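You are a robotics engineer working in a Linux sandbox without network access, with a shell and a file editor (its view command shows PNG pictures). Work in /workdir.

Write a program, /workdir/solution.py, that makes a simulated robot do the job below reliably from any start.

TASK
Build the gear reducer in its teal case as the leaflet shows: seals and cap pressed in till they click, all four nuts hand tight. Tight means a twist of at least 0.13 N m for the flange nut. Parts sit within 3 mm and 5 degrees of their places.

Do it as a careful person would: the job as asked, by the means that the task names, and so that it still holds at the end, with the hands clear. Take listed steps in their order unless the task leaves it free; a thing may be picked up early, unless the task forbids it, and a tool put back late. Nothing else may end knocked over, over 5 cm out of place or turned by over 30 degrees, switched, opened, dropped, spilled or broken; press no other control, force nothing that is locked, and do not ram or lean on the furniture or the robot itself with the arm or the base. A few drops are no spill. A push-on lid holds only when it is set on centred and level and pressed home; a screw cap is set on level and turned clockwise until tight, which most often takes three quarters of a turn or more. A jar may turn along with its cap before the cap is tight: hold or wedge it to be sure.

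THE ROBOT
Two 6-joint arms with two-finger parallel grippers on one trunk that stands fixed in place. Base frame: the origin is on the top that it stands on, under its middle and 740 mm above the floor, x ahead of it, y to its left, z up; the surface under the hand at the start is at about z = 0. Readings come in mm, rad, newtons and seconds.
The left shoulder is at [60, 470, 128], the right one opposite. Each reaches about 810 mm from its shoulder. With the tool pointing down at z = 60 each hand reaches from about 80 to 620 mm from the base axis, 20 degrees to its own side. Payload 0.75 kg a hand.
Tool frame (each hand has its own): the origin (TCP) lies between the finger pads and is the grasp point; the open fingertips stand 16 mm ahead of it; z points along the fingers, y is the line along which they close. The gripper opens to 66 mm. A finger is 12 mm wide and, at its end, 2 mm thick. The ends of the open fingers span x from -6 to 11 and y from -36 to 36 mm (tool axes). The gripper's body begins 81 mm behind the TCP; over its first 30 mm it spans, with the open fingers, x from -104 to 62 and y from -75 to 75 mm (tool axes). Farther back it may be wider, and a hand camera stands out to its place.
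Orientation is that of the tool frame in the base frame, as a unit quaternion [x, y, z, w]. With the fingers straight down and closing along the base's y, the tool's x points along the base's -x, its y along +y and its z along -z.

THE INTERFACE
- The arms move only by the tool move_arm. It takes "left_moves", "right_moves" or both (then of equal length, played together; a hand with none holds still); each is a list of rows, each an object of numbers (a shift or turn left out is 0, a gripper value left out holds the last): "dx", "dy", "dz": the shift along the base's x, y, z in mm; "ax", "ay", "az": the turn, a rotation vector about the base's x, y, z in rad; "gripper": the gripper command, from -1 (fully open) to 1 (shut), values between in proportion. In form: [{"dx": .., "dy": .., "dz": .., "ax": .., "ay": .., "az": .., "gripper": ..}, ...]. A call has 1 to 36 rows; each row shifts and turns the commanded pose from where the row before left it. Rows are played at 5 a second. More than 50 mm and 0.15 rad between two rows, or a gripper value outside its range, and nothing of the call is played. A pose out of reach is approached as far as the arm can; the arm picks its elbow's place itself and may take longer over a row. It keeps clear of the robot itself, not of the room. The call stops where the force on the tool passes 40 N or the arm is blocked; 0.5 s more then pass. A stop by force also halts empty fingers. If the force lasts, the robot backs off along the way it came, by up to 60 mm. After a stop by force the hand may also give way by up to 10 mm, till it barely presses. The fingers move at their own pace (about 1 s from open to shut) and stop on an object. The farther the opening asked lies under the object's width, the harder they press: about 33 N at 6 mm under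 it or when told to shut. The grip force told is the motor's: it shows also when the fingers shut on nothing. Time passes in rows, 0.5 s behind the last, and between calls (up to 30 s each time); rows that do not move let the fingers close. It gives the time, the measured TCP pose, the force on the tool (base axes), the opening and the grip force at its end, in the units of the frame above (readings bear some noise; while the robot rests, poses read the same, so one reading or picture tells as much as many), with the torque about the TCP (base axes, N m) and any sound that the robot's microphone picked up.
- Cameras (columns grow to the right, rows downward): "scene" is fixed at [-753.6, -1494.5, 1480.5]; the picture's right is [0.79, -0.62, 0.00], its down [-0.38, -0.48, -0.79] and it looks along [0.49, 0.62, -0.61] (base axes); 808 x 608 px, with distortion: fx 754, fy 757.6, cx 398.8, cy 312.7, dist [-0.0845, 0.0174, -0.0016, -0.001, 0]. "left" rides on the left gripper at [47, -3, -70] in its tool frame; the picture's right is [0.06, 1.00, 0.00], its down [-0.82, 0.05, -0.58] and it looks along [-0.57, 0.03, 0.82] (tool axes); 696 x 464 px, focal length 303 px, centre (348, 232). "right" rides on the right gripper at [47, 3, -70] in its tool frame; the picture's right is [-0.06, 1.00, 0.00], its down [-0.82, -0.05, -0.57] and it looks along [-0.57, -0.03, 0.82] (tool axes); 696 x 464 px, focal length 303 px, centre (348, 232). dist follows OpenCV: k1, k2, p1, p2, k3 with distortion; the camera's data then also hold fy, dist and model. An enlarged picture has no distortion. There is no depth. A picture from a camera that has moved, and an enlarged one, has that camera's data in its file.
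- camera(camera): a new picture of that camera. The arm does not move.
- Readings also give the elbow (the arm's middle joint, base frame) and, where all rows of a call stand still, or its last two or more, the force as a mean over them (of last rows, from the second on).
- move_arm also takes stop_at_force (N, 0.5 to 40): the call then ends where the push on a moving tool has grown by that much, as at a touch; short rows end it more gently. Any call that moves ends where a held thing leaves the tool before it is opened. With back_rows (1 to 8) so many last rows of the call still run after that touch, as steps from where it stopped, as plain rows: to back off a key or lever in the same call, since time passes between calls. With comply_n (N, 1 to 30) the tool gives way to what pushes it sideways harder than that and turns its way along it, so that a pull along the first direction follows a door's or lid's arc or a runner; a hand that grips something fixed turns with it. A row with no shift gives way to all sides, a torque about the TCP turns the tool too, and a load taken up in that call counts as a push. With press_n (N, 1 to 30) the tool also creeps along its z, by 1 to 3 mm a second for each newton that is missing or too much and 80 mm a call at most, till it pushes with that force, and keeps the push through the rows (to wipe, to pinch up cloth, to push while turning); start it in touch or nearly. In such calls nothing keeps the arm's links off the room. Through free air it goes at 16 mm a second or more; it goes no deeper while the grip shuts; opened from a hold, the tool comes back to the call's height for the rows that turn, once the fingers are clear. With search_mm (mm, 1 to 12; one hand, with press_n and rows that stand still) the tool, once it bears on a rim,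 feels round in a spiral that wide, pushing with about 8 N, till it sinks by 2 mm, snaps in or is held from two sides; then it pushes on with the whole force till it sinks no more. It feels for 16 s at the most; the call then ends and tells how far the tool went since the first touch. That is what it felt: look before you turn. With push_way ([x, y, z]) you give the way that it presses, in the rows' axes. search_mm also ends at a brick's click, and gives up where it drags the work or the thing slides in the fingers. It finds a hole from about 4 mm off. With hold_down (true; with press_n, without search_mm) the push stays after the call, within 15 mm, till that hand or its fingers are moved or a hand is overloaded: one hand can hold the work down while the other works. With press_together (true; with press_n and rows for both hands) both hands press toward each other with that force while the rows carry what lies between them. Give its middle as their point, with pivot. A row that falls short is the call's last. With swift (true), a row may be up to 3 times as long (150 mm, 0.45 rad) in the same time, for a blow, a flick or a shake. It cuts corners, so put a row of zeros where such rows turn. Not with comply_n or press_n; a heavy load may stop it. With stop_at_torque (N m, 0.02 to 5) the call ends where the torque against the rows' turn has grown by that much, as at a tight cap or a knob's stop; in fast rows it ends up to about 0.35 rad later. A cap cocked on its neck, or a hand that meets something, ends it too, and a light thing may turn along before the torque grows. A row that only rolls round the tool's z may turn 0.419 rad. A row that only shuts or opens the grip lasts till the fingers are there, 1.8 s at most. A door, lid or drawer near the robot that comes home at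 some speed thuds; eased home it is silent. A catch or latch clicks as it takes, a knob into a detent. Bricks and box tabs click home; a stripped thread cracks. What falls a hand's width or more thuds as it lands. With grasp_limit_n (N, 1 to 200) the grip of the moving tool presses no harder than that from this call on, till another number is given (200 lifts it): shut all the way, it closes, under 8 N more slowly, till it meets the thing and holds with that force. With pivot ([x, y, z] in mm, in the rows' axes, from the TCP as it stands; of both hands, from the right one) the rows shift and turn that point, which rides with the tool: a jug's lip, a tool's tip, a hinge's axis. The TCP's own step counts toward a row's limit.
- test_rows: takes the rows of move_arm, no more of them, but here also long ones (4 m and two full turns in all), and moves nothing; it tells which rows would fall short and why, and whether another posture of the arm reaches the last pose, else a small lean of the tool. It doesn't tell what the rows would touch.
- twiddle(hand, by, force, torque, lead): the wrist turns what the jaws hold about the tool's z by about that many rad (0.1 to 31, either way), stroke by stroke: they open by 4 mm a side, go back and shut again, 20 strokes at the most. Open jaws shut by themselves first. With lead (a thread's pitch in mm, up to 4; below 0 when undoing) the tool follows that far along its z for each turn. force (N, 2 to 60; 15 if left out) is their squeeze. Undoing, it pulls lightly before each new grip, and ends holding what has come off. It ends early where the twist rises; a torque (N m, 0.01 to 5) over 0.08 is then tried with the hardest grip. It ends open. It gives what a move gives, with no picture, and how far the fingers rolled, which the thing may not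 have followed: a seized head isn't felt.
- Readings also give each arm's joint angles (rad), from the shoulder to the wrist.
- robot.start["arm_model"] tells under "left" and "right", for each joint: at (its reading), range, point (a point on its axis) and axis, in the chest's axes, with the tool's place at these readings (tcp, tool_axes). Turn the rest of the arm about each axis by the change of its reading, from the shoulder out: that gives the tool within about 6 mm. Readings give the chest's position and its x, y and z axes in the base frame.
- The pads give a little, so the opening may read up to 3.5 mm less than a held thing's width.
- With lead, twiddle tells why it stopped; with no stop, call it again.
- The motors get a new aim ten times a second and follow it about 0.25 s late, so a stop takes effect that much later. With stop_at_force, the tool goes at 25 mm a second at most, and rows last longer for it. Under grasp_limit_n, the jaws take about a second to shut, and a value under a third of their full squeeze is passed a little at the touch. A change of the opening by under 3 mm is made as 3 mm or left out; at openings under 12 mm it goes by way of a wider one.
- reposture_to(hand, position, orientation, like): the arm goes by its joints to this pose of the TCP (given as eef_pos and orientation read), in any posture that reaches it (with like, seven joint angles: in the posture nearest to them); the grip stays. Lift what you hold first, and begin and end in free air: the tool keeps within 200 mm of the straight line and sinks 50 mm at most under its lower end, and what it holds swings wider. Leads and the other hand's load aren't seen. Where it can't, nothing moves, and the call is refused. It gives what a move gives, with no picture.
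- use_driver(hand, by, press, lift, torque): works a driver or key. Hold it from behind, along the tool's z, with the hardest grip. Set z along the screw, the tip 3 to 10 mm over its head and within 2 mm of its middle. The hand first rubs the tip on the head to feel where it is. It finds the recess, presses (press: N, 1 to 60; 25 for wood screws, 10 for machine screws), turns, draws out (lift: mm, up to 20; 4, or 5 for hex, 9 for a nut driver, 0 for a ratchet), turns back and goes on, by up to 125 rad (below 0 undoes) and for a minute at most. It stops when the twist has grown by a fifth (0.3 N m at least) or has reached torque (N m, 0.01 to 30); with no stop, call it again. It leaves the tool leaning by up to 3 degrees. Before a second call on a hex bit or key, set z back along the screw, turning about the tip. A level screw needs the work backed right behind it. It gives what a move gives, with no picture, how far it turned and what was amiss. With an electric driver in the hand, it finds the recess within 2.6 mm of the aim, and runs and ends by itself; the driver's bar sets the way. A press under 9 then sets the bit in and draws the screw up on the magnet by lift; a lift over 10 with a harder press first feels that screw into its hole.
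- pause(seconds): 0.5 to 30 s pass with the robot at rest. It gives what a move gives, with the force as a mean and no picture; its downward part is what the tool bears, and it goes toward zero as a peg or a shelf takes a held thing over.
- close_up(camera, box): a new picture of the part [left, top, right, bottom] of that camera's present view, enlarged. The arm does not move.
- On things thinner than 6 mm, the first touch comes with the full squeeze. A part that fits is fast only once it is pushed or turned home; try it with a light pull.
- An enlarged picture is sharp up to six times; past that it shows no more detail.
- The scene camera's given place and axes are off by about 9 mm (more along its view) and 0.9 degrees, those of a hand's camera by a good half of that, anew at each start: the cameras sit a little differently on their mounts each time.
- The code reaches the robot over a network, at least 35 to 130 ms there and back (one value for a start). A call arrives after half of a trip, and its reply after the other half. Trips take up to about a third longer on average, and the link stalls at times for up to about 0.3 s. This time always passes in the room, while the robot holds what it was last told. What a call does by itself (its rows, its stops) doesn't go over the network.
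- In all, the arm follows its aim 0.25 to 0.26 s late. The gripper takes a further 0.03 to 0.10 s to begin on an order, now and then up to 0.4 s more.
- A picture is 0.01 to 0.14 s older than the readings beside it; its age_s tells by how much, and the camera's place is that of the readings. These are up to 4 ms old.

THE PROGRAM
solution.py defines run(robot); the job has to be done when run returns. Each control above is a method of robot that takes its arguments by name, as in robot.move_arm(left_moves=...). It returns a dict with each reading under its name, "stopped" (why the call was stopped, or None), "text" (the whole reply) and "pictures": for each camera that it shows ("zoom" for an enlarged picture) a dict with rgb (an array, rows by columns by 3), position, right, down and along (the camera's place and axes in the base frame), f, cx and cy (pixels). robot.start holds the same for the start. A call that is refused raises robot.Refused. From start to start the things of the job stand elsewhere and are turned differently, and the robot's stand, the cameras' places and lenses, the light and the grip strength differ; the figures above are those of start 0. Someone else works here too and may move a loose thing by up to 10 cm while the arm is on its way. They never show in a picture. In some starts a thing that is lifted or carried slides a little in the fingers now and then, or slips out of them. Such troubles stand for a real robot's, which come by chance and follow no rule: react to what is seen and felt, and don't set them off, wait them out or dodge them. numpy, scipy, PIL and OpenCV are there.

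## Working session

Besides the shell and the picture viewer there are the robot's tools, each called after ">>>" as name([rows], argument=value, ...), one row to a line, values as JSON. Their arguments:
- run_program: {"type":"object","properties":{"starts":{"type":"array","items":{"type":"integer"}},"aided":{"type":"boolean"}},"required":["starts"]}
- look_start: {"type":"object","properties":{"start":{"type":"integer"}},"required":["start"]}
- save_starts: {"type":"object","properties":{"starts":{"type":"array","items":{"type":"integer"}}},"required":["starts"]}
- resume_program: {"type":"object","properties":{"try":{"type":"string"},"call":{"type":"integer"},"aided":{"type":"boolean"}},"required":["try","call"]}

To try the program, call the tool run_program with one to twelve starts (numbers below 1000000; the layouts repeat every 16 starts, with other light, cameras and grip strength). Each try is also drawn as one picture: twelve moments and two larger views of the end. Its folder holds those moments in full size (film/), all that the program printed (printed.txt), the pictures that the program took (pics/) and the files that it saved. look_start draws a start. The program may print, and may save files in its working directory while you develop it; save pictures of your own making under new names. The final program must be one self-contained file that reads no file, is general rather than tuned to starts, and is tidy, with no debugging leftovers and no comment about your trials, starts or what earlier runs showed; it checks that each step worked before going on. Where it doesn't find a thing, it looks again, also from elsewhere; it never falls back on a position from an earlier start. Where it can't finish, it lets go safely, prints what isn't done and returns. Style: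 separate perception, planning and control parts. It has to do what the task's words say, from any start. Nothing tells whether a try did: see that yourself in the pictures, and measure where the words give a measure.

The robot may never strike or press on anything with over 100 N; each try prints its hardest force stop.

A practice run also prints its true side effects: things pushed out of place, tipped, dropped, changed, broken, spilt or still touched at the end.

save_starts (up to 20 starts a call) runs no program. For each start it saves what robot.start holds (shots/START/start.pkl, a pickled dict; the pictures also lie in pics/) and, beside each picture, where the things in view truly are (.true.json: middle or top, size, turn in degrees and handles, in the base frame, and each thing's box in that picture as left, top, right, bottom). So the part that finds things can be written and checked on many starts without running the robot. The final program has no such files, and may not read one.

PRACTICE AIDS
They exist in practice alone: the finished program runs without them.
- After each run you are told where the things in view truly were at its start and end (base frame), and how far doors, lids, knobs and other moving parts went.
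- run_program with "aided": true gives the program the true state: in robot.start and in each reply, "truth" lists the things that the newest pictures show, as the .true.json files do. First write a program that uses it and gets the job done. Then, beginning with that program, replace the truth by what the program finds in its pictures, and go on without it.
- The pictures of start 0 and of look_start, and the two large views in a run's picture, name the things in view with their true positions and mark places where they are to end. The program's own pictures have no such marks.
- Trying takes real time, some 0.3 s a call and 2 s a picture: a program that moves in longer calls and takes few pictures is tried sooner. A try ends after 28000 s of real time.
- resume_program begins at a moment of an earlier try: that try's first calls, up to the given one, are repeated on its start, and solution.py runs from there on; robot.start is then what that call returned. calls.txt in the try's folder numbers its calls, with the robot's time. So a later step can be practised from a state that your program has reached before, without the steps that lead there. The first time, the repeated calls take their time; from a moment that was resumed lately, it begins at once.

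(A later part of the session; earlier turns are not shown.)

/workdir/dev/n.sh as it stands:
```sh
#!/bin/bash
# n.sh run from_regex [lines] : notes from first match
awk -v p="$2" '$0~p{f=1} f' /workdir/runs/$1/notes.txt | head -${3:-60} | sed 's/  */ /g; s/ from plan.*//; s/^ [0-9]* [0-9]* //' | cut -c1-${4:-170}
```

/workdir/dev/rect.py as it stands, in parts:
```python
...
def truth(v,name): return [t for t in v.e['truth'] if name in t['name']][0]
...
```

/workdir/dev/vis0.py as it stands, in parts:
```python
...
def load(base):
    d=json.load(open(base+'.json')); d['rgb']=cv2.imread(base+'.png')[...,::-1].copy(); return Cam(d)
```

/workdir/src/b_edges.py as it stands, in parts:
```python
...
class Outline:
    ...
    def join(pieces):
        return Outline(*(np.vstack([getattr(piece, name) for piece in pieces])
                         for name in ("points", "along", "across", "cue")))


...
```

```bash
cd /workdir; dev/n.sh 043_start20 "CHECKPOINT layshaft [0-9]" 300 150 | awk '/TROUBLE/{print; exit} 1'; echo; dev/n.sh 043_start25 "CHECKPOINT pinion's bearing in the cover" 300 150 | awk '/TROUBLE/{print; exit} 1'; echo;  dev/n.sh 043_start28 "CHECKPOINT sleeve" 300 250 | awk '/TROUBLE/{n++; if(n==2){print; exit}} 1'
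```

```text
c378 p152 CHECKPOINT layshaft 378
c378 p152 PLAN layshaft [ 551.13 -321.31 0.11] right 0.0 [ 8. 0. 20. 60.] 36 True
c381 p153 sight layshaft 0.74 [-0.21 -0.36 -0.1 0.05 -0.02 -0.06]
c384 p154 sight layshaft 0.72 [ 0.14 0.14 -0.09 0.04 0.01 0.04]
c386 p154 at grasp [ 0.38 0.69 -0.5 0.17 -0.13 -0.17]
c387 p154 gripped 19.4 20
c389 p155 in hand 0.76 133 [ 0.6 0.55 0.01 -0.48 0.24 0.09] [ 0.57 0.25 -1.93 -0.15 0.24 -0.12]
c391 p156 in hand 0.68 118 [ 0.18 0.68 0.03 -0.16 0.08 0. ] [ 0.75 0.93 -1.89 -0.31 0.32 -0.12]
c392 p157 case seen 0.74 188 [ 0.24 0.04 0.35 -0.08 -0.24 -0.04]
c393 p157 go 29.0 [0. 0.] [ 1.96 1.86 33.94 0.58 -0.42 0.32] [ 0.8 1.3 -2.6]
c394 p158 in hand 0.64 112 [-0.21 -0.16 0.08 0.06 -0.22 0.02] [ 0.54 0.77 -1.81 -0.24 0.1 -0.1 ]
c395 p159 case seen 0.66 196 [-0.02 -0.22 0.46 -0.1 -0.24 -0.16]
c396 p159 go 22.0 [0. 0.] [-1.44 -3.16 14.75 -0.43 0.21 -0.32] [ 1. 2.8 -1.5]
c397 p159 go 9.5 [0. 0.] [-1.53 -0.91 11.96 -0.19 0.2 0.09] [-1.8 -2.4 -4. ]
c398 p159 go 17.0 [0. 0.] [-0.61 2.19 19.72 0.11 0.38 -0.19] [-4.7 -5.1 -4.7]
c399 p160 in hand 0.61 107 [-0.26 -0.18 -0.15 0.07 -0.16 -0.02] [ 0.28 0.58 -1.96 -0.18 -0.07 -0.12]
c400 p160 go 9.5 [0. 0.] [ 1.95 -0.2 9.28 -0.14 -0.05 0.21] [-0.6 0.6 0.7]
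c400 p160 ENTERED 13 1
c401 p160 go 6.5 [0. 0.] [ 1.66 1.26 7.61 0.09 -0.16 0.21] [1.6 3.8 4.3]
c401 p160 ENTERED 10 0
c402 p160 go 0.0 [0. 0.] [ 1.55 1.62 7.14 0.23 -0.34 0.2 ] [ 2. 5.2 11.4]
c403 p160 go -2.0 [0. 0.] [ 1.67 1.59 7.05 0.3 -0.44 0.35] [ 0.6 3.8 12.1]
c404 p160 go -4.0 [0. 0.] [ 1.5 1.86 6.97 0.46 -0.47 0.35] [ 1.8 3.4 13. ]
c405 p161 in hand 0.61 106 [ 1.01 -0.27 -0.01 0.11 1.21 0.41] [ 1.29 0.31 -1.97 -0.07 1.14 0.29]
c410 p162 case seen 0.54 536 [ 0.22 -0.11 -0.24 -0.09 -0.18 -0.05]
c411 p163 INSPECT layshaft 0.24 71 [-3.15 2.44 5.25 -6.79 6.73 0.85]
c411 p163 TRUTH layshaft gear [-4. 7.] t16 y153.0 z[13.0, 101.0]
c414 p164 case seen 0.5 412 [ 0.19 -0.35 -0.1 -0.07 -0.08 -0.02]
c415 p165 INSPECT layshaft 0.28 76 [ 1.82 0.18 5.88 -10.05 0.28 3.12]
c415 p165 TRUTH layshaft gear [-4. 7.] t16 y153.0 z[13.0, 101.0]
c418 p166 case seen 0.55 649 [-0.05 -0.21 -0.18 -0.04 -0.1 0.19]
c419 p167 INSPECT layshaft 0.36 105 [ 2.34 3.52 7.82 -9.62 -0.3 -5.52]
c419 p167 TRUTH layshaft gear [-4. 7.] t16 y153.0 z[13.0, 101.0]
c419 p167 TROUBLE Missing('the layshaft is not in its place')

1030 814 c654 p233 CHECKPOINT pinion's bearing in the cover 654
1031 814 c654 p233 PLAN small bearing [ 240.38 -260.62 -0.88] right 0.0 [24. 0. 50. 50.] 28 True
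1037 822 c658 p234 sight small bearing 0.86 [-1.28 1.89 -0.28 -0.04 -0. 0. ]
1039 824 c661 p235 sight small bearing 0.83 [ 0.05 0.01 0.26 0.01 -0.05 -0.01]
1041 826 c663 p235 at grasp [-0.52 -0.24 -0.69 0.09 0.02 -0.11]
1042 827 c664 p235 gripped 33.9 35.0
1044 829 c666 p236 in hand 0.77 99 [ 0.42 0.08 -0.51 0.08 0.39 -0.15] [-0.84 0.08 -1.45 0.26 0.35 0.21]
1050 833 c668 p237 in hand 0.77 99 [-0.21 -0.1 -0.22 -0.02 0.15 0.05] [-1.05 -0.01 -1.67 0.23 0.5 0.26]
1050 833 c669 p238 case seen 0.8 192 [ 0.03 -0.6 -0.2 -0.13 -0.07 -0.08]
1052 835 c670 p238 go 62.5 [0. 0.] [-1.66 0.67 63.6 -0.14 -0.11 -0.24] [0.8 0.8 1.4]
1052 835 c671 p239 in hand 0.76 96 [-0.05 -0.31 0.1 -0.01 -0.35 0.04] [-1.11 -0.32 -1.57 0.22 0.15 0.3 ]
1053 835 c672 p240 case seen 0.74 274 [-0.08 -0.33 -1.09 -0.09 0. -0.01]
1054 836 c673 p240 go 55.5 [0. 0.] [ 0.1 -0.51 54.49 -0.08 0.11 0.12] [-1.8 -3.1 0. ]
1055 837 c674 p240 go 50.5 [0. 0.] [-0.45 -0.96 49. -0.3 0.28 0.12] [0.6 1.1 1.7]
1057 839 c675 p240 go 43.0 [0. 0.] [ 0.23 -0.25 44.25 -0.31 0. 0.08] [0.4 1.8 1.6]
1057 839 c675 p240 ENTERED 46.5 0
1068 842 c676 p240 go 12.0 [0. 0.] [ 0.94 1.38 12.09 0.12 -0.21 -0.06] [-0.2 2.9 8. ]
1069 842 c677 p241 in hand 0.6 75 [ 0.58 0.59 -0.62 0.13 1.44 -0.28] [-0.53 0.26 -2.19 0.35 1.58 0.02]
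1150 850 c680 p241 >> stopped in row 6 (right hand): the arm was blocked (hand on something outside); the commanded pose is now the measured one 
1150 850 c680 p241 TROUBLE Trouble('the right arm was stopped on its way')

c290 p108 CHECKPOINT sleeve 290
c290 p108 PLAN sleeve [134.14 47.59 -0.59] right 0.0 [ 0. 0. 80. 50.] 33 True
c293 p109 sight sleeve 0.93 [ 1.42 -1.21 -1.21 -0.03 0. 0. ]
c296 p110 sight sleeve 0.85 [ 0.08 0.19 0.36 0.03 -0.02 0. ]
c299 p110 at grasp [-1.03 -0.75 -0.81 -0.52 0.28 0.09]
c300 p110 gripped 30.9 32.2
c302 p111 in hand 0.75 71 [-0.36 -0.19 0.38 -0.12 -0.29 -0. ] [-0.6 -0.21 0.41 0.08 -0.69 0.09]
c303 p111 >> stopped in row 6 (right hand): the held thing left the tool; the commanded pose is now the measured one heard: thud
c308 p112 case seen 0.63 708 [ 0.15 -0.2 0.32 0.15 -0.14 0.02]
c309 p113 INSPECT sleeve 0.45 34 [-4.27 0.51 3.69 17.14 -1.2 0.01]
c309 p113 TRUTH 
c309 p113 PLAN sleeve [409.66 -68.81 61.7 ] right 0.0 [ 0. 0. 80. 50.] 25 True
c312 p114 sight sleeve 0.4 [ 1.44 -2.96 1.05 11.33 0.58 0.1 ]
c312 p114 TROUBLE Missing('the sleeve is not where it was')
c352 p140 STOCK [('sleeve', [410.0, -69.0, 62.0], 0), ('cover', [477.0, 264.0, 0.0], [0.99, 0.91]), ('gasket', [308.0, 356.0, 11.0], [1.0, 0.96]), ('cap', [429.0, -362.0, 1.0], [0.99, 0.76]), ('large bearing', [416.0, -208.0, -0.0], [0.99, 0.93]), ('
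c352 p140 PLAN sleeve [409.66 -68.81 61.7 ] right 0.0 [ 0. 0. 80. 50.] 25 True
c356 p141 sight sleeve 0.37 [ 2.71 -4.8 -5.52 0.07 -0.77 -0.11]
c356 p141 TROUBLE Missing('the sleeve is not where it was')
```

```bash
cd /workdir; ls runs/043_start28 runs/043_start28/film | head -50; cat dev/show.py | head -50; grep -n "^#30[2-4] " -A12 runs/043_start28/replies.txt | grep -v "left_\|chest" | cut -c1-200 | head -50
```

```text
runs/043_start28:
cal.pkl
calls.txt
ck_111.pkl
ck_138.pkl
ck_185.pkl
ck_235.pkl
ck_290.pkl
ck_80.pkl
film
film.png
fits.pkl
notes.txt
pics
printed.txt
replies.txt
solution.py
views.pkl

runs/043_start28/film:
00_0s.png
01_25s.png
02_54s.png
03_105s.png
04_137s.png
05_183s.png
06_239s.png
07_297s.png
08_375s.png
09_468s.png
10_625s.png
11_768s.png
# usage: show.py run regex(n or tag) cols scale [raw]
exec(open('/workdir/dev/lib.py').read())
import re,os
d,pat,cols=sys.argv[1],sys.argv[2],int(sys.argv[3])
if '-' in pat and pat.replace('-','').replace(',','').isdigit():
    pat='|'.join(str(n) for r in pat.split(',') for n in range(int(r.split('-')[0]),int(r.split('-')[-1])+1))
pat=pat.replace(',','|')
fits={}
if os.path.exists(f'/workdir/runs/{d}/fits.pkl') and len(sys.argv)<6:
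    with open(f'/workdir/runs/{d}/fits.pkl','rb') as f:
        while True:
            try: e=pickle.load(f)
            except EOFError: break
            o=fits.setdefault(e[0],{})
            if e[1] not in o or e[2]>o[e[1]][2]: o[e[1]]=e
ims=[]
for v in load_views(d,lambda e:re.fullmatch(pat,str(e['n'])) or re.fullmatch(pat,e['tag'])):
    im=np.ascontiguousarray(v.rgb[...,::-1]); t=''
    for k,e in enumerate(fits.get(v.e['n'],{}).values()):
        t+=' %.2f'%e[3]
        for u in e[5]: cv2.circle(im,tuple((u*16).astype(int)),18,[(255,0,255),(0,255,255),(0,255,0),(255,255,0)][k%4],-1,cv2.LINE_AA,4)
    ims.append(label(im,f"{v.e['n']} {v.e['tag']}{t}"))
mont(ims,cols,'/workdir/pics/a.png',float(sys.argv[4]) if len(sys.argv)>4 else 1); print(len(ims))
4392:#303 {'right_moves': 14} 
4393- clock: 399.1
4402-right_eef_pos: [187.5, 30.4, 175.0]
4403-right_orientation: [-0.633, 0.774, -0.017, -0.001]
4404-right_wrist_force: [1.2, 2.8, 1.7]
--
4415:#304 {'right_moves': 1} 
4416- clock: 400.4
4426-right_eef_pos: [187.6, 30.6, 174.8]
4427-right_orientation: [-0.633, 0.774, -0.017, -0.001]
```

```bash
cd /workdir; rm -f pics/a.png; python dev/show.py 043_start28 110-113 2 0.8
```

```text
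4
```

View /workdir/pics/a.png

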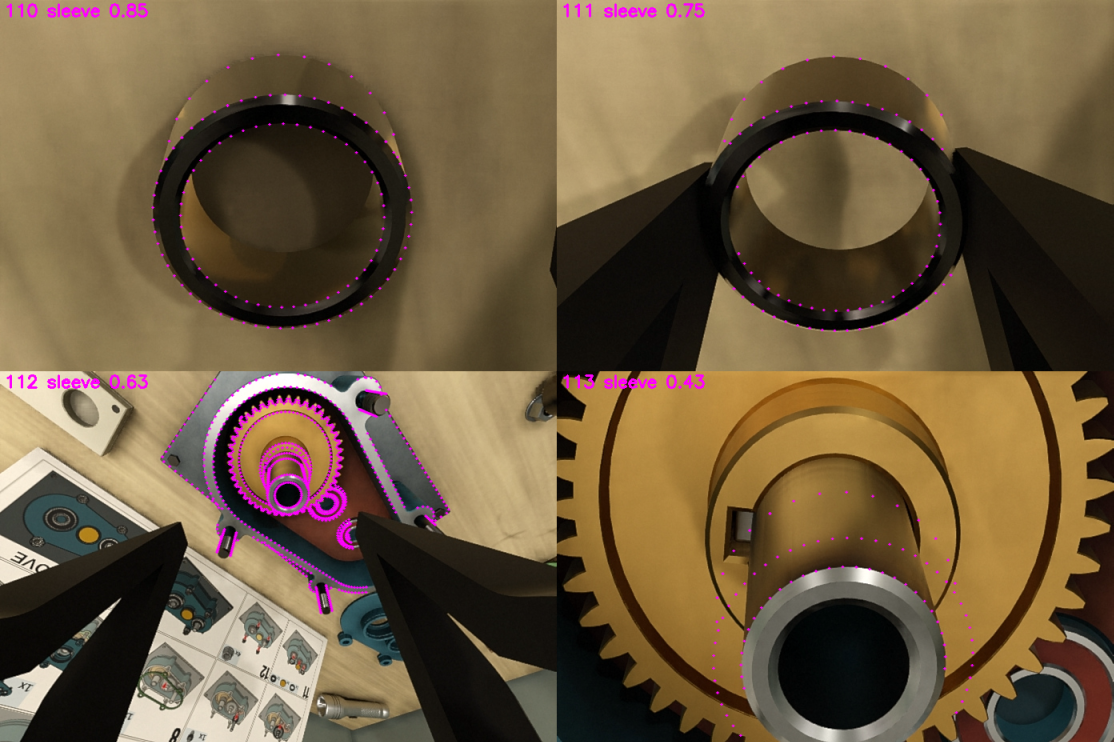

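View /workdir/runs/043_start28/film.png

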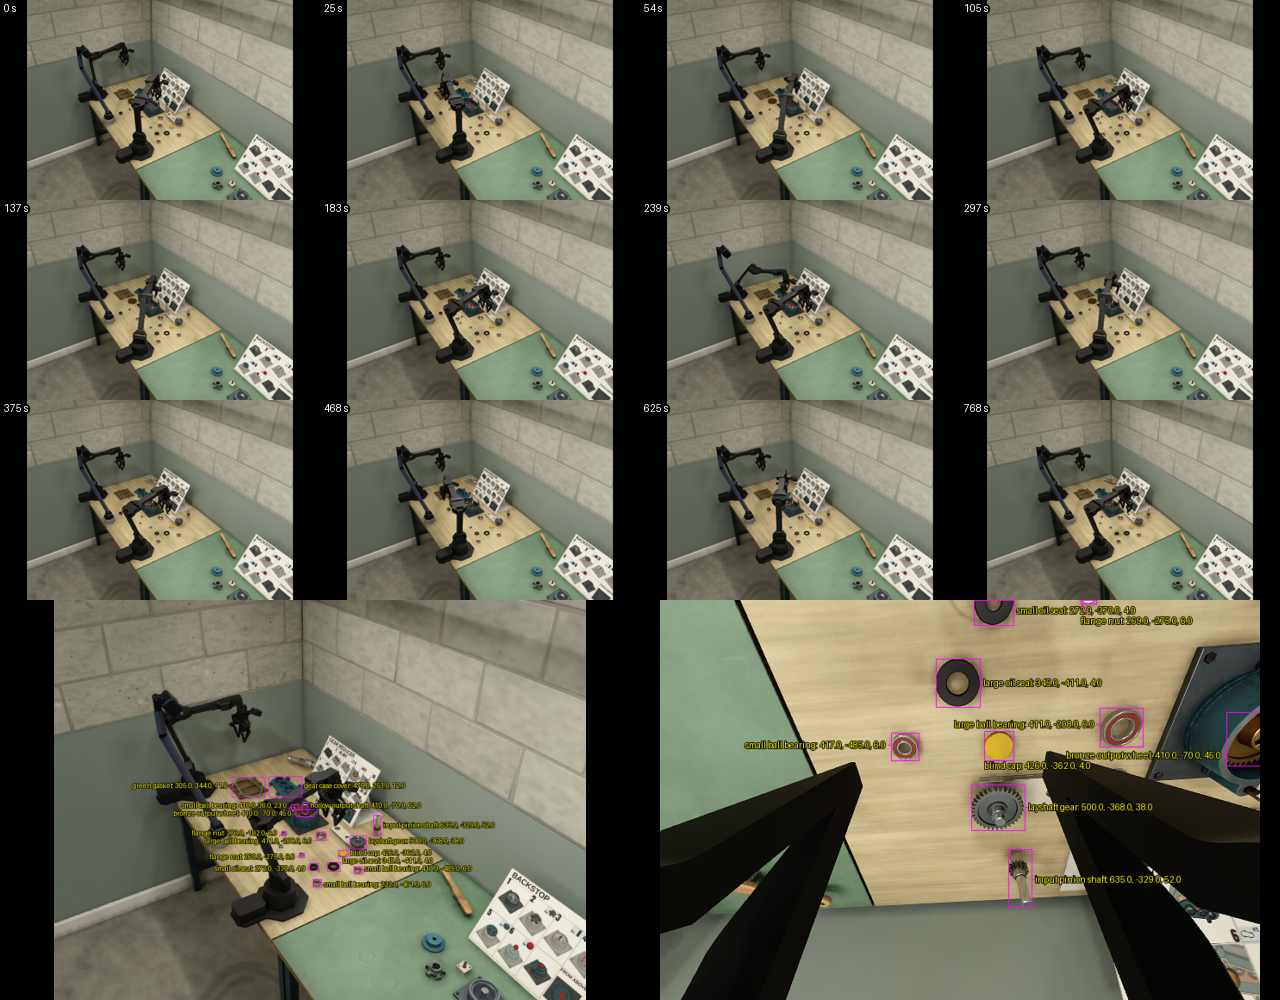

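```bash
cd /workdir; cat > dev/truth.py <<'E'
# usage: truth.py run name-regex [from] : where the truth put a thing, by picture
import pickle,sys,re
last=None
with open(f'/workdir/runs/{sys.argv[1]}/views.pkl','rb') as f:
    while True:
        try: e=pickle.load(f)
        except EOFError: break
        if len(sys.argv)>3 and not int(sys.argv[3].split('-')[0])<=e['n']<=int((sys.argv[3]+'-9999').split('-')[1]): continue
        s=['%s t%s y%s z%s'%([round(v) for v in t['centre']],t['tilt'],t['yaw'],t['foot_top_z']) for t in e['truth'] or [] if re.search(sys.argv[2],t['name'])]
        if s and s!=last: print(e['n'],e['tag'],'; '.join(s)); last=s
E
python dev/truth.py 043_start28 sleeve; cat runs/043_start28/printed.txt | tail -5; echo; grep -B3 -A3 "left the tool" runs/04*/notes.txt | grep -v "^--" | sed 's/  */ /g; s/runs.//; s/.notes.txt//' | cut -c1-170 | head -60
```

```text
2 round [131, 46, 8] t0 y-96.0 z[0.0, 17.0]
111 sleeve [132, 46, 36] t0 y-96.0 z[28.0, 44.0]
112 sleeve [219, 53, 15] t151 y-81.0 z[-3.0, 32.0]
sleeve: the sleeve is not where it was
sleeve: the sleeve is not where it was
sleeve: the sleeve is not where it was
sleeve: the sleeve is not where it was
Stopped: the sleeve could not be fitted sleeve

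043_start16-1906 1482 c1029 p309 sight nut 0.52 [ 0.15 0.39 -0.18 0.71 0.21 1.37]
043_start16-1911 1489 c1033 p309 at grasp [ 0.25 -0.1 0.45 0.09 -0.06 0.06]
043_start16-1912 1490 c1034 p309 gripped 16.1 17
043_start16:1913 1491 c1035 p309 >> stopped in row 3 (right hand): the held thing left the tool; the commanded pose is now the measured one 
043_start16-1917 1497 c1040 p310 case seen 0.58 436 [ 0.5 -0.33 -0.12 -0.2 0.07 0.02]
043_start16-1919 1497 c1041 p311 INSPECT nut 0.7 60 [-2.16 -1.75 14.08 0.14 -0.07 9.16]
043_start16-1919 1497 c1041 p311 TRUTH 
043_start16-1928 1506 c1047 p313 sight nut 0.54 [ 0.27 -0.03 -0.75 -1.32 -0.69 -29.77]
043_start16-1930 1511 c1049 p313 at grasp [ 0.42 -0.28 0.05 0.38 0.22 -0.38]
043_start16-1931 1512 c1050 p313 gripped 18.5 17
043_start16:1932 1513 c1051 p313 >> stopped in row 3 (right hand): the held thing left the tool; the commanded pose is now the measured one 
043_start16-1937 1520 c1056 p314 case seen 0.59 438 [ 0.76 -0.54 -0.11 -0.22 0.08 0.04]
043_start16-1939 1520 c1057 p315 INSPECT nut 0.67 58 [-2.18 -1.79 14.12 0.09 -0.08 9.55]
043_start16-1939 1520 c1057 p315 TRUTH 
043_start16-2769 2474 c1569 p405 turned 21.6 [ 0.74 -0.66 28. ] 16.1 [-3.7 2.7 3.4] [ 0.07 -0.07 0.04] False
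043_start16-2774 2482 c1573 p405 turned 22.6 [ 0.72 -1.22 28.03] 16.1 [-2.5 2. 0.5] [ 0. -0.14 0.06] False
043_start16-2780 2493 c1579 p405 turned 23.7 [ 0.6 -1.17 24.51] 16.1 [-2. 1.1 0.1] [ 0.03 -0.13 0.04] False
043_start16:2784 2501 c1583 p405 >> stopped in row 9 (left hand): the held thing left the tool; the commanded pose is now the measured one 
043_start16-2786 2504 c1585 p405 TROUBLE Slipped('the left hand has lost its part')
043_start16-2786 2504 c1585 p405 TROUBLE Missing('no nut is within reach')
043_start16-2814 2537 c1625 p431 STOCK []
043_start19-2515 1930 c1384 p447 sight nut 0.72 [-0.07 -0.06 -1.42 0.32 -0.46 0.19]
043_start19-2518 1936 c1388 p447 at grasp [ 0.18 -1.13 0.97 -0.01 0.04 -0.13]
043_start19-2518 1937 c1389 p447 gripped 16.1 17
043_start19:2519 1938 c1390 p447 >> stopped in row 4 (right hand): the held thing left the tool; the commanded pose is now the measured one 
043_start19-2523 1943 c1395 p448 case seen 0.55 440 [-0.19 -0.57 -0.23 -0.16 0.11 0.04]
043_start19-2525 1943 c1396 p449 INSPECT nut 0.71 60 [-2.47 -2.07 13.85 -0.44 0.57 13.2 ]
043_start19-2525 1943 c1396 p449 TRUTH flange nut [-63. -59.] t0 y77.0 z[84.0, 96.0]
043_start28- 423 394 c299 p110 at grasp [-1.03 -0.75 -0.81 -0.52 0.28 0.09]
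043_start28- 424 395 c300 p110 gripped 30.9 32.2
043_start28- 426 396 c302 p111 in hand 0.75 71 [-0.36 -0.19 0.38 -0.12 -0.29 -0. ] [-0.6 -0.21 0.41 0.08 -0.69 0.09]
043_start28: 428 399 c303 p111 >> stopped in row 6 (right hand): the held thing left the tool; the commanded pose is now the measured one heard: thud
043_start28- 432 405 c308 p112 case seen 0.63 708 [ 0.15 -0.2 0.32 0.15 -0.14 0.02]
043_start28- 433 405 c309 p113 INSPECT sleeve 0.45 34 [-4.27 0.51 3.69 17.14 -1.2 0.01]
043_start28- 433 405 c309 p113 TRUTH 
```

```bash
cd /workdir; rm -f pics/a.png; python dev/show.py 043_start16 307-311,315 3 0.62; dev/n.sh 043_start16 "CHECKPOINT nut 2" 50 150 | grep -v "in hand"; grep -c "thud" runs/0[34]*/replies.txt | grep -v ":0"; python dev/truth.py 043_start16 "nut" 300-335
```

```text
6
1832 1397 c963 p291 CHECKPOINT nut 2 963
1833 1397 c963 p291 PLAN nut [ 278.23 -119.58 0.1 ] right 0.0 [ 8. 0. 30. 40.] 28 True
1837 1404 c966 p292 sight nut 0.54 [-0.63 -0.25 0.53 0.02 0. 0.65]
1838 1406 c969 p293 sight nut 0.61 [-0.56 0.06 0.31 -0. -0. -7.28]
1840 1411 c972 p293 at grasp [-0.93 -0.16 0.08 -0.35 0.1 -0.03]
1841 1412 c973 p293 gripped 16.1 17
1846 1417 c978 p296 case seen 0.58 311 [ 0.81 -0.02 -0.62 0.07 0.09 0.05]
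1848 1419 c979 p296 go 33.5 [0. 0.] [-1.59 -1.7 31.56 -0.41 0.06 -0.21] [0.8 0.8 1.6]
1849 1419 c981 p298 case seen 0.47 248 [ 0.97 -0.12 -0.56 0.04 0.02 -0.03]
1850 1421 c982 p298 go 26.5 [0. 0.] [ 1.35 0.62 28.71 0.08 -0.46 0.01] [2.8 2.7 0.4]
1851 1422 c983 p298 go 21.5 [0. 0.] [-0.2 0.2 20.51 0.15 -0.34 0.12] [4.5 5.6 0.4]
1853 1424 c984 p298 go 14.0 [0. 0.] [-0.61 0.17 18.16 0.47 -0.59 0.1 ] [2.4 2.5 0.8]
1854 1426 c985 p298 go 21.5 [0. 0.] [-0.3 0.43 27.47 0.74 -0.61 -0.2 ] [-1.4 -1.6 -1.4]
1857 1428 c987 p299 go 14.0 [0. 0.] [-0.79 -0.39 17.53 0.32 -0.11 -0.2 ] [2.3 2.1 3.4]
1858 1430 c988 p299 go 21.5 [0. 0.] [-0.85 -0.14 24.03 0.34 -0.23 0.08] [-2.2 -3.4 -1. ]
1859 1432 c989 p299 go 14.0 [0. 0.] [-0.67 -0.68 17.38 0.41 -0.45 0.03] [-0.6 2.3 6. ]
1860 1433 c990 p299 go 21.5 [0.5 0. ] [ 1.14 -1.21 22.75 0.54 -0.77 -0.18] [-1.5 -1.3 -1.8]
1862 1435 c992 p300 go 14.0 [0.5 0. ] [ 1.33 -0.34 18.96 0.54 -0.45 -0.15] [1.7 2.1 6.9]
1863 1437 c993 p300 go 21.5 [-0.44 0.41] [-0.9 1.63 27.19 0.61 -0.3 -0.09] [-3.2 -2.9 -1.1]
1865 1439 c994 p300 go 14.0 [-0.44 0.41] [ 0.99 -0.19 18.74 0.46 -0.59 -0.17] [1.8 1.8 9.7]
1866 1440 c995 p300 go 21.5 [ 0.06 -0.7 ] [ 1.28 -0.86 26.95 0.37 -0.62 -0.25] [-1. -2.6 -0.3]
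1868 1442 c997 p301 go 14.0 [ 0.06 -0.7 ] [ 0.72 -1.41 18.69 0.63 -0.8 -0.18] [ 0.5 0.4 11.6]
1870 1444 c998 p301 go 21.5 [0.49 0.63] [ 1.54 -0.05 18.42 -0.25 -0. 0.18] [-4.8 -7.2 10.6]
1871 1445 c999 p301 go 14.0 [0.49 0.63] [ 2.84 1.14 17.04 0.16 -0.47 -0.06] [ 2.3 -0.3 18.3]
1872 1447 c1000 p301 go 21.5 [-0.89 -0.16] [ 2.49 0.99 17.35 -0.41 0.2 -0.07] [ 0.4 -2.3 6.5]
1874 1448 c1002 p302 go 14.0 [-0.89 -0.16] [-1.51 -0.93 9.75 -0.36 0.25 -0.29] [7.3 6.6 3. ]
1874 1448 c1002 p302 ENTERED 17.5 7
1875 1450 c1003 p302 go 7.5 [-0.89 -0.16] [-1.51 -0.83 9.68 0.04 -0.24 -0.39] [6.2 5. 5.7]
1877 1451 c1004 p302 go 5.5 [-0.89 -0.16] [-1.42 -0.93 9.65 0.11 -0.45 -0.41] [6.6 4.6 7.4]
1878 1452 c1005 p302 go 3.5 [-0.89 -0.16] [-1.39 -0.88 9.64 0.25 -0.53 -0.4 ] [5. 4.2 7.8]
1883 1458 c1011 p304 case seen 0.59 454 [ 0.46 -0.73 -0.01 -0.18 0.07 0. ]
1886 1458 c1012 p305 INSPECT nut 0.65 56 [-2.15 -1.63 13.96 0.04 -0.06 0.12]
1886 1458 c1012 p305 TRUTH 
1886 1458 c1012 p305 PLAN nut [468.64 -71.22 99.45] right 0.0 [12. 0. 30. 40.] 26 True
1890 1463 c1015 p306 sight nut 0.56 [-0.78 -1.18 -0.32 -6.63 5.87 0.32]
1890 1463 c1015 p306 PLAN nut [467.86 -72.4 99.13] right 0.0 [16. 0. 30. 40.] 25 True
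1894 1467 c1018 p307 sight nut 0.57 [0.89 0.7 0.01 1.25 0.25 0.4 ]
1898 1471 c1021 p308 sight nut 0.58 [-0.51 -0.3 -0.68 -1.57 -1.14 -4.98]
1903 1479 c1026 p308 STALLED [-0.38 -0.56 2.13 0.36 -0.2 -0.03]
1906 1482 c1029 p309 sight nut 0.52 [ 0.15 0.39 -0.18 0.71 0.21 1.37]
1911 1489 c1033 p309 at grasp [ 0.25 -0.1 0.45 0.09 -0.06 0.06]
1912 1490 c1034 p309 gripped 16.1 17
runs/040_start16/replies.txt:2
runs/043_start16/replies.txt:1
runs/043_start28/replies.txt:1
332 nut 2 [166, 132, 6] t0 y-29.0 z[0.0, 12.0]
```

View /workdir/pics/a.png

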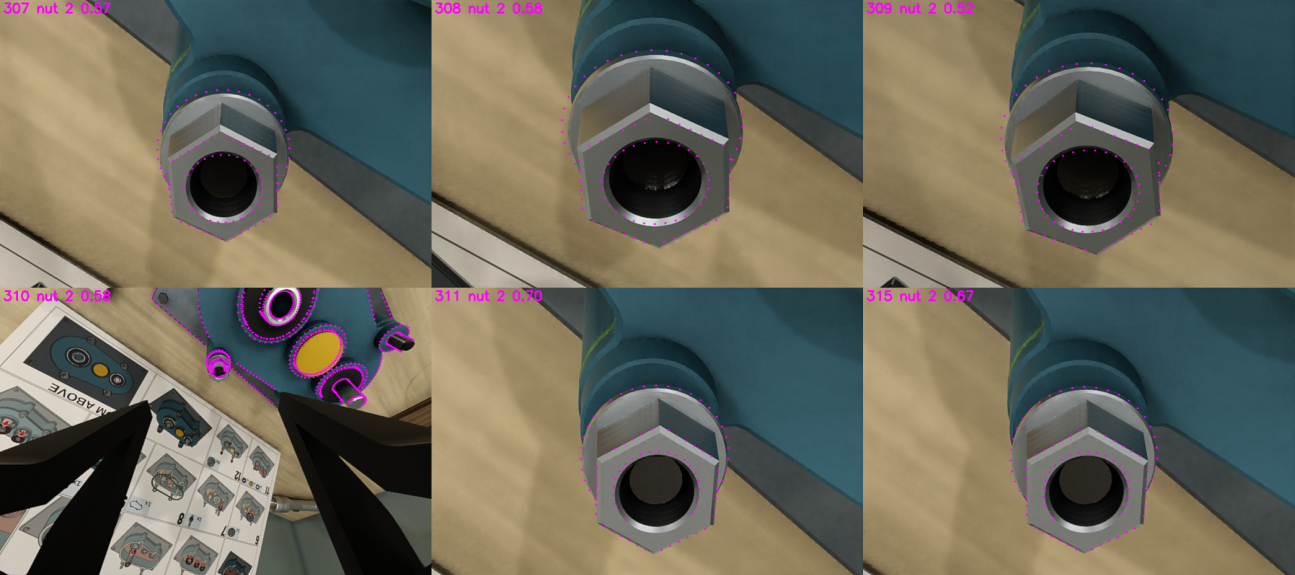

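```bash
cd /workdir; grep -h "thud" runs/043_start16/notes.txt runs/040_start16/notes.txt | cut -c1-200;  dev/n.sh 043_start16 "c1056 p314" 200 150 | awk '/TROUBLE/{print; exit} 1' | grep -v "in hand\| go \|case seen" | tail -22; echo; dev/n.sh 043_start22 "CHECKPOINT gasket" 300 170 | awk '/CHECKPOINT large bearing in the cover/{exit} 1' | grep -v "case seen"
```

```text
1996 1581 c1103 p327   >> None heard: thud
 196  228 c169 p76   >> None heard: thud
 906  889 c658 p236   >> None heard: thud
1939 1520 c1057 p315 INSPECT nut 0.67 58 [-2.18 -1.79 14.12 0.09 -0.08 9.55]
1939 1520 c1057 p315 TRUTH 
1940 1520 c1057 p315 PLAN nut [468.61 -71.39 99.6 ] right 0.0 [12. 0. 30. 40.] 26 True
1944 1525 c1060 p316 sight nut 0.6 [ 0.38 0.21 -0.71 -0.72 0.67 0.36]
1949 1529 c1063 p317 sight nut 0.51 [ 0.36 0.21 -1.04 -0.55 1.48 7.27]
1952 1535 c1066 p317 at grasp [-0.17 1.28 0.32 -0.17 -0.14 0.59]
1953 1536 c1067 p317 gripped 16.4 17
1991 1576 c1098 p326 ENTERED 17.5 8
1996 1581 c1103 p327 >> None heard: thud
2002 1586 c1108 p329 INSPECT nut 0.38 40 [ -0.89 -0.71 2.92 12.63 -15.11 7.33]
2002 1586 c1108 p329 TRUTH 
2007 1591 c1112 p331 INSPECT nut 0.43 40 [ 0.1 -0.58 0.85 5.56 -2.12 14.5 ]
2007 1591 c1112 p331 TRUTH 
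2013 1598 c1116 p333 INSPECT nut 0.45 39 [ -0.26 0.14 -1.59 1.83 -1.06 -30.09]
2013 1598 c1116 p333 TRUTH 
2013 1598 c1116 p333 TROUBLE Missing('the nut is not in its place')

c450 p175 CHECKPOINT gasket 450
c450 p175 PLAN gasket [253.92 358.55 10.82] left 0 [ 12. 0. -82.75 -82.75] 21 True
c453 p176 sight gasket 0.94 [ 0.27 -0.02 -2.11 -0.23 -0.1 0.02]
c456 p177 sight gasket 0.94 [ 0.08 0.1 -0.4 -0.11 -0.1 0. ]
c459 p177 at grasp [-1.29 -0.06 0.78 -0.26 0.08 -0.13]
c461 p177 pinch 0.4 7.9 0.1
c463 p177 pinch 0.1 7.9 0.1
c465 p177 pinch -0.1 6.7 21.3
c465 p177 gripped 6.7 7.5
c467 p178 in hand 0.57 60 [-1.13 0.44 -2. 1.31 1.14 -0.08] [-1.61 0.41 -2.26 0.84 1.37 -0.14]
c469 p179 in hand 0.57 61 [ 0.18 0.26 1.18 -0.65 0.38 0.11] [-1.43 0.68 -1.07 0.19 1.75 -0.03]
c471 p180 go 53.5 [0. 0.] [-1.77 1.09 48.01 0.59 0.42 -0.43] [ 4.6 -6.8 0.5]
c472 p181 in hand 0.58 63 [-0. -0.4 0.21 0.07 -0.37 0.2 ] [-1.43 0.28 -0.86 0.26 1.38 0.17]
c474 p182 go 46.5 [0. 0.] [-0.18 1.43 46.82 0.19 -0.01 0.01] [-0.5 -1.3 -1.4]
c475 p182 go 43.5 [0. 0.] [-0.06 0.68 44.08 0.11 -0.06 0.31] [ 3.1 -2.6 -1.6]
c476 p182 go 37.5 [0. 0.] [-0.88 -0.8 39.91 -0.37 0.04 -0.09] [ 3.5 -4.3 1. ]
c477 p183 in hand 0.59 64 [-0.17 0.24 0.05 -0.07 0.18 -0.08] [-1.61 0.52 -0.82 0.19 1.56 0.09]
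c477 p183 centre 0 1.1436760375648407 39.90682532006569
c478 p183 go 43.5 [0. 0.] [ 0. -1.73 46.75 -0.5 -0.35 -0.14] [-0.3 0.2 -1.9]
c479 p183 go 37.5 [0. 0.] [-0.29 0.23 36.56 -0.11 0.1 -0.03] [ 4. -4.7 0.7]
c480 p184 in hand 0.57 63 [ 0.24 -0.1 0.08 0.12 -0.09 -0.06] [-1.37 0.42 -0.73 0.31 1.47 0.03]
c480 p184 centre 1 0.6058254496609389 36.426761618368914
c486 p186 INSPECT gasket 0.81 178 [ 0.92 0.25 -0.1 -0.16 0.21 -0.02]
c486 p186 TRUTH green gasket [ -4. -16.] t0 y-90.0 z[68.0, 70.0]
c486 p186 CHECKPOINT cover 486
c486 p186 PLAN cover [461.53 354.46 -0.7 ] left 0.0 [ 4. 0. -90. -90.] 35 True
c489 p187 sight cover 0.75 [-0.95 1.21 -1.43 -0.35 -0.01 -0.1 ]
c492 p188 sight cover 0.72 [ 0.16 -0.14 -0.48 -0.07 -0.06 -0.04]
c494 p188 at grasp [-1.31 0.41 0.96 0.12 0.2 -0.24]
c495 p188 gripped 45.7 45.6
c497 p189 in hand 0.72 177 [-0.21 0.12 0.07 -0.02 -0.31 -0.11] [-0.42 0.11 0.64 0.01 -0.35 -0.36]
c499 p190 in hand 0.7 172 [ 0.37 0.35 0.27 -0.17 0.15 -0.03] [-0.04 0.46 0.92 -0.16 -0.2 -0.38]
c501 p191 go 49.5 [0. 0.] [ 0.42 0.81 49.97 -0.23 -0.26 0.18] [-2.5 2.7 -5.3]
c502 p192 in hand 0.69 169 [ 0.01 -0.11 -0.11 -0.03 0.05 -0.07] [-0.03 0.35 0.81 -0.19 -0.15 -0.45]
c504 p193 go 42.5 [0. 0.] [-0.19 2.01 29.65 0.74 0.58 -0.25] [ 0.4 -0.9 -3.6]
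c505 p193 go 30.0 [0. 0.] [-0.83 1.1 30.17 0.49 0.01 0.22] [ 1. 0. -4.3]
c505 p193 ENTERED 33.5 0
c506 p193 go 9.5 [0. 0.] [-0.4 0.56 13.64 0.32 -0.32 0.14] [ 6.6 -8.4 -3.4]
c507 p193 go 2.0 [0. 0.] [-0.59 0.2 7.69 0.09 -0.4 0.15] [ 5.8 -7.9 -2.8]
c508 p193 go 9.5 [0. 0.] [-0.43 -0.79 21.89 -0.32 -0.64 0.02] [-0.9 2. -6.1]
c509 p194 in hand 0.74 182 [0.18 0.1 0.16 0.01 0.6 0.08] [ 0.15 0.45 0.98 -0.19 0.45 -0.37]
c510 p194 go 2.0 [0. 0.] [-0.21 0.41 6.39 0.05 -0.23 -0.06] [ 5.2 -7.2 -3.8]
c511 p194 go 9.5 [0. 0.] [-0.49 0.7 13.08 -0.12 -0.23 -0.02] [ 1.5 -1.2 -5.1]
c512 p194 go 2.0 [0. 0.] [-0.03 0.73 6.96 -0.36 -0.47 -0.01] [ 5.8 -9.5 -3.4]
c513 p194 go 9.5 [0.5 0. ] [-0.51 -0.17 19.94 -0.61 -0.39 -0.06] [ 0.6 -0.3 -5.8]
c514 p195 in hand 0.72 177 [-0.16 0.04 -0.17 -0.01 -0.19 -0.08] [-0.01 0.49 0.8 -0.2 0.26 -0.45]
c515 p195 go 2.0 [0.5 0. ] [-0.15 0.33 11.07 -0.63 -0.72 0.02] [ 5.8 -7.4 -2.2]
c516 p195 go 9.5 [-0.44 0.41] [-0.29 0.32 21.22 -0.72 -0.97 -0.05] [ 1.1 -2.1 -7.1]
c517 p195 go 2.0 [-0.44 0.41] [-0.17 0.42 12.4 -0.64 -0.88 0.03] [ 6.4 -7.8 -1.5]
c518 p195 go 9.5 [ 0.06 -0.7 ] [-0.39 -0.37 23. -0.88 -0.96 0.12] [-1.5 1.4 -5.4]
c519 p196 in hand 0.71 175 [ 0.02 -0.23 -0.19 -0.04 1.38 -0.01] [ 0.02 0.25 0.62 -0.24 1.65 -0.46]
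c520 p196 go 2.0 [ 0.06 -0.7 ] [-0.71 -0.3 6.04 -0.22 -0.25 -0.07] [ 5.8 -9.7 -4.5]
c521 p196 go 9.5 [0.49 0.63] [-0.7 0.5 19.55 -0.29 -0.17 -0.04] [-1.4 -0.1 -5.8]
c522 p196 go 2.0 [0.49 0.63] [-0.38 -0. 12.41 -0.62 -0.33 -0.04] [ 5.5 -9.5 -1. ]
c523 p196 go 9.5 [-0.89 -0.16] [-0.59 0.4 22.93 -0.69 -0.41 -0.03] [-0.8 1.2 -5.2]
c524 p197 in hand 0.72 179 [ 0.32 -0.04 0.55 0.01 0.49 -0.15] [ 0.34 0.22 1.17 -0.23 2.13 -0.61]
c525 p197 go 2.0 [-0.89 -0.16] [-0.56 0.2 14.03 -0.21 -0.38 0.13] [ 4.5 -6.9 -3.1]
c526 p197 go 9.5 [ 0.84 -0.54] [ 0.16 -0.36 23.08 -0.69 -0.38 0.03] [-0.6 0.2 -5.6]
c527 p197 go 2.0 [ 0.84 -0.54] [-0.2 -0.21 15.29 -0.45 -0.31 -0.03] [ 3.5 -5.7 -2.7]
c528 p197 go 9.5 [-0.29 1.06] [-0.57 -0.11 15.84 -0.69 -0.21 0.12] [ 6.8 -10.7 -3.9]
c529 p198 in hand 0.74 182 [ 1.03 0.09 -0.28 -0.01 2.12 0.06] [ 1.37 0.31 0.88 -0.26 4.25 -0.54]
c530 p198 go 2.0 [-0.29 1.06] [-0.4 0.59 10.88 -1.01 -0.69 -0.03] [ 8.1 -10.2 -3.2]
c531 p198 go 9.5 [-0.55 -1.07] [-0.61 0.82 20.73 -0.84 -0.7 -0.02] [ 2. -0.1 -6.7]
c532 p198 go 2.0 [-0.55 -1.07] [-0.32 0.68 11.91 -1.01 -0.85 0.07] [ 5. -6.3 -3.8]
c533 p198 go 9.5 [1.22 0.45] [-0.44 0.6 23.39 -1.09 -0.62 -0.09] [ 0.1 -2.3 -5.9]
c534 p199 in hand 0.72 176 [ 0.17 0.07 0.22 -0.01 2.58 -0.14] [ 1.53 0.38 1.11 -0.27 6.83 -0.68]
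c535 p199 go 2.0 [1.22 0.45] [-0.48 0.35 12.17 -1.02 -0.48 -0.1 ] [ 5.6 -10.3 -1.3]
c536 p199 go 9.5 [-1.29 0.53] [-0.36 -0.04 23.83 -0.86 -0.67 -0.15] [ 2.7 -3.6 -7.6]
c537 p199 go 2.0 [-1.29 0.53] [-0.38 0.58 13.46 -0.7 -0.81 -0.06] [ 7.2 -10. -1.5]
c538 p199 go 9.5 [ 0.64 -1.36] [ 0.17 0.3 24.07 -0.78 -0.93 -0.29] [-2. 0.2 -6. ]
c539 p200 in hand 0.71 175 [ 0.64 -0.04 -0.05 0.11 1.93 -0.38] [ 2.17 0.34 1.06 -0.15 8.76 -1.05]
c540 p200 go 2.0 [ 0.64 -1.36] [-0.11 0.94 7.67 -0.06 -0.46 0.02] [ 5.1 -7.2 -4.4]
c541 p200 go 9.5 [0.48 1.53] [-0.28 1.06 9.82 -0.46 -0.37 0. ] [ 10.6 -16.3 -6.4]
c542 p200 go 2.0 [0.48 1.53] [-0.31 0.83 9.78 -1.12 -0.69 -0.09] [ 9.4 -14.5 -4.8]
c543 p200 go 9.5 [-1.47 -0.85] [-0.32 0.82 15.89 -0.64 -1.03 0.01] [ 5.2 -5.6 -8.3]
c544 p201 in hand 0.73 180 [-0.13 0.2 -0.2 0.07 1.4 -0.06] [ 2.04 0.54 0.87 -0.09 10.16 -1.1 ]
c545 p201 go 2.0 [-1.47 -0.85] [-0.08 0.47 14.43 -0.29 -0.54 -0.04] [ 8.6 -11.7 -2. ]
c546 p201 go 9.5 [ 1.76 -0.39] [-0.24 -0.17 21.8 -0.52 -0.49 -0.32] [ 1.6 -3.6 -6.8]
c547 p201 go 2.0 [ 1.76 -0.39] [-0.45 0.45 15.32 -0.53 -0.65 -0.36] [ 6. -8.2 -1. ]
c548 p201 go 9.5 [-1.09 1.55] [-0.4 0.54 15.39 -1.18 -0.96 -0.36] [ 13.8 -17.7 -3.9]
c549 p202 in hand 0.74 184 [ 0.54 -0.16 0.39 0.02 2.32 -0.41] [ 2.58 0.37 1.25 -0.06 12.48 -1.51]
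c550 p202 go 2.0 [-1.09 1.55] [-0.12 0.39 14.79 -1.25 -1.2 -0.03] [ 11. -17.3 -3. ]
c552 p203 in hand 0.77 212 [ 0.87 -0.28 1.06 -0.55 8.83 -0.59] [ 3.45 0.1 2.31 -0.66 21.3 -2.15]
c554 p204 in hand 0.71 193 [ 0.32 0.47 -0.11 0.02 -0.06 -0.12] [ 3.78 0.57 2.2 -0.61 21.24 -2.27]
c556 p205 go 49.5 [0. 0.] [-2.61 1.1 49.28 -0.15 0. -0.39] [ 4.3 -5. -4. ]
1000 792 c557 p206 in hand 0.77 210 [-0.32 -0.12 0.14 0.03 0.14 0.02] [ 3.46 0.45 2.34 -0.59 21.38 -2.24]
1002 793 c559 p207 go 42.5 [0. 0.] [ 0.72 0.93 43.96 -0.48 -0.57 0.14] [ 4.6 -4.6 -3.3]
1004 794 c560 p207 go 37.5 [0. 0.] [ 0.49 0.42 43.23 -0.52 -0.38 -0.15] [-2.8 3.5 -5.3]
1007 797 c561 p207 go 30.0 [0. 0.] [-0.78 1.14 29.83 0.03 -0.07 0.12] [-3.1 3.8 -5.1]
1007 797 c561 p207 ENTERED 33.5 0
1010 799 c562 p207 go 9.5 [0. 0.] [-0.21 0.74 11.49 -0.18 -0.49 0.15] [-2.4 2. -3.6]
1012 801 c563 p207 go 2.0 [0. 0.] [-0.4 0.48 3.84 -0.44 -0.87 0.16] [ 2.7 -3.3 -0.9]
1012 801 c563 p207 ENTERED 5.5 0
1015 802 c564 p207 go 0.0 [0. 0.] [-0.42 0.47 0.86 -0.63 -1.03 0.08] [ 3.6 -3.8 -1.5]
1017 802 c565 p208 in hand 0.54 145 [ 0.41 -0.1 0.32 0.05 0.32 -0.04] [ 3.87 0.35 2.66 -0.54 21.7 -2.27]
1024 809 c571 p210 INSPECT cover 0.72 256 [-0.08 0.56 -0.02 -0.37 0.03 0.06]
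1024 809 c571 p210 TRUTH gear case cover [ -5. -16.] t0 y-90.0 z[70.0, 93.0]
```

```bash
cd /workdir; grep -A22 "^#67[89] \|^#680 " runs/043_start25/replies.txt | grep "^#\|right_eef\|right_gripper\|right_wrist\|stopped" | cut -c1-160; grep -B12 "passed its limit" runs/043_start16/notes.txt | sed 's/  */ /g' | cut -c1-160; for s in 16 18 19 22 25 29; do grep "pinch\|gripped 7\|gripped 6" runs/043_start$s/notes.txt | awk '{printf "%s/%s/%s  ",$6,$7,$8}'; echo; done
```

```text
#678 {'right_moves': 1} 
right_eef_pos: [354.6, 92.4, 111.3]
right_wrist_force: [0.2, 0.7, 2.7]
right_gripper_width: 33.9
right_gripper_force: 0.2
#679 {'right_moves': 5} 
right_eef_pos: [355.0, 91.0, 124.6]
right_wrist_force: [0.1, -1.3, -13.3]
right_gripper_width: 34.3
right_gripper_force: 0.2
#680 {'right_moves': 17} 
right_eef_pos: [353.0, 68.2, 127.3]
right_wrist_force: [-1.6, -2.9, -1.6]
right_gripper_width: 48.6
right_gripper_force: 0.0
stopped in row 6 (right hand): the arm was blocked (hand on something outside); the commanded pose is now the measured one
1396 1064 c796 p266 INSPECT cap 0.71 57 [-0.23 0.15 3.18 5.12 -3.7 0.01]
1396 1064 c796 p266 TRUTH blind cap [ 2. -0.] t0 y152.0 z[88.0, 96.0]
1397 1066 c798 p267 case seen 0.61 432 [-0.07 -0.67 -1. -0.16 0.01 0.11]
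1405 1072 c801 p267 >> None heard: snap
1405 1072 c801 p267 touched right 16 [-1.03 -0.73 3.52 0.69 -0.53 0.27] [4.4 6.3 2.4]
1413 1073 c802 p267 bear 12.0 [1.6 4. 7.9] [407.76 -11.31 113.19]
1421 1075 c803 p267 bear 24.0 [-0.4 1.4 13.7] [407.66 -11.44 113.08]
1431 1077 c804 p267 bear 36.0 [-3.6 -3.8 18.9] [407.88 -11.17 113.06]
1440 1078 c805 p267 bear 47.269999999999996 [-4.9 -6.5 26.2] [407.9 -11.2 112.95]
1450 1080 c806 p267 bear 53.42999999999999 [-8. -9.2 31.2] [407.81 -11.22 112.9 ]
1461 1082 c807 p267 bear 56.42999999999999 [-10.4 -11.9 32. ] [407.91 -11.13 112.88]
1470 1083 c808 p267 bear 59.42999999999999 [-11.8 -13.4 33.2] [407.91 -11.13 112.87]
1477 1084 c809 p267 >> stopped in row 3 (right hand): the force on the tool passed its limit at 43 N (the readings are from after the stop); the commanded pose 
0.4/7.3/1.3  7.3/7.5/  
0.4/8.4/0.1  0.1/7.4/2.0  7.4/7.5/  
0.4/8.9/0.1  0.1/7.7/0.0  -0.1/7.4/1.0  -0.2/7.4/1.6  7.4/7.5/  
0.4/7.9/0.1  0.1/7.9/0.1  -0.1/6.7/21.3  6.7/7.5/  
0.4/7.3/1.2  7.3/7.5/  
0.4/8.6/0.1  0.1/7.4/1.1  -0.1/7.4/1.4  7.4/7.5/  
```

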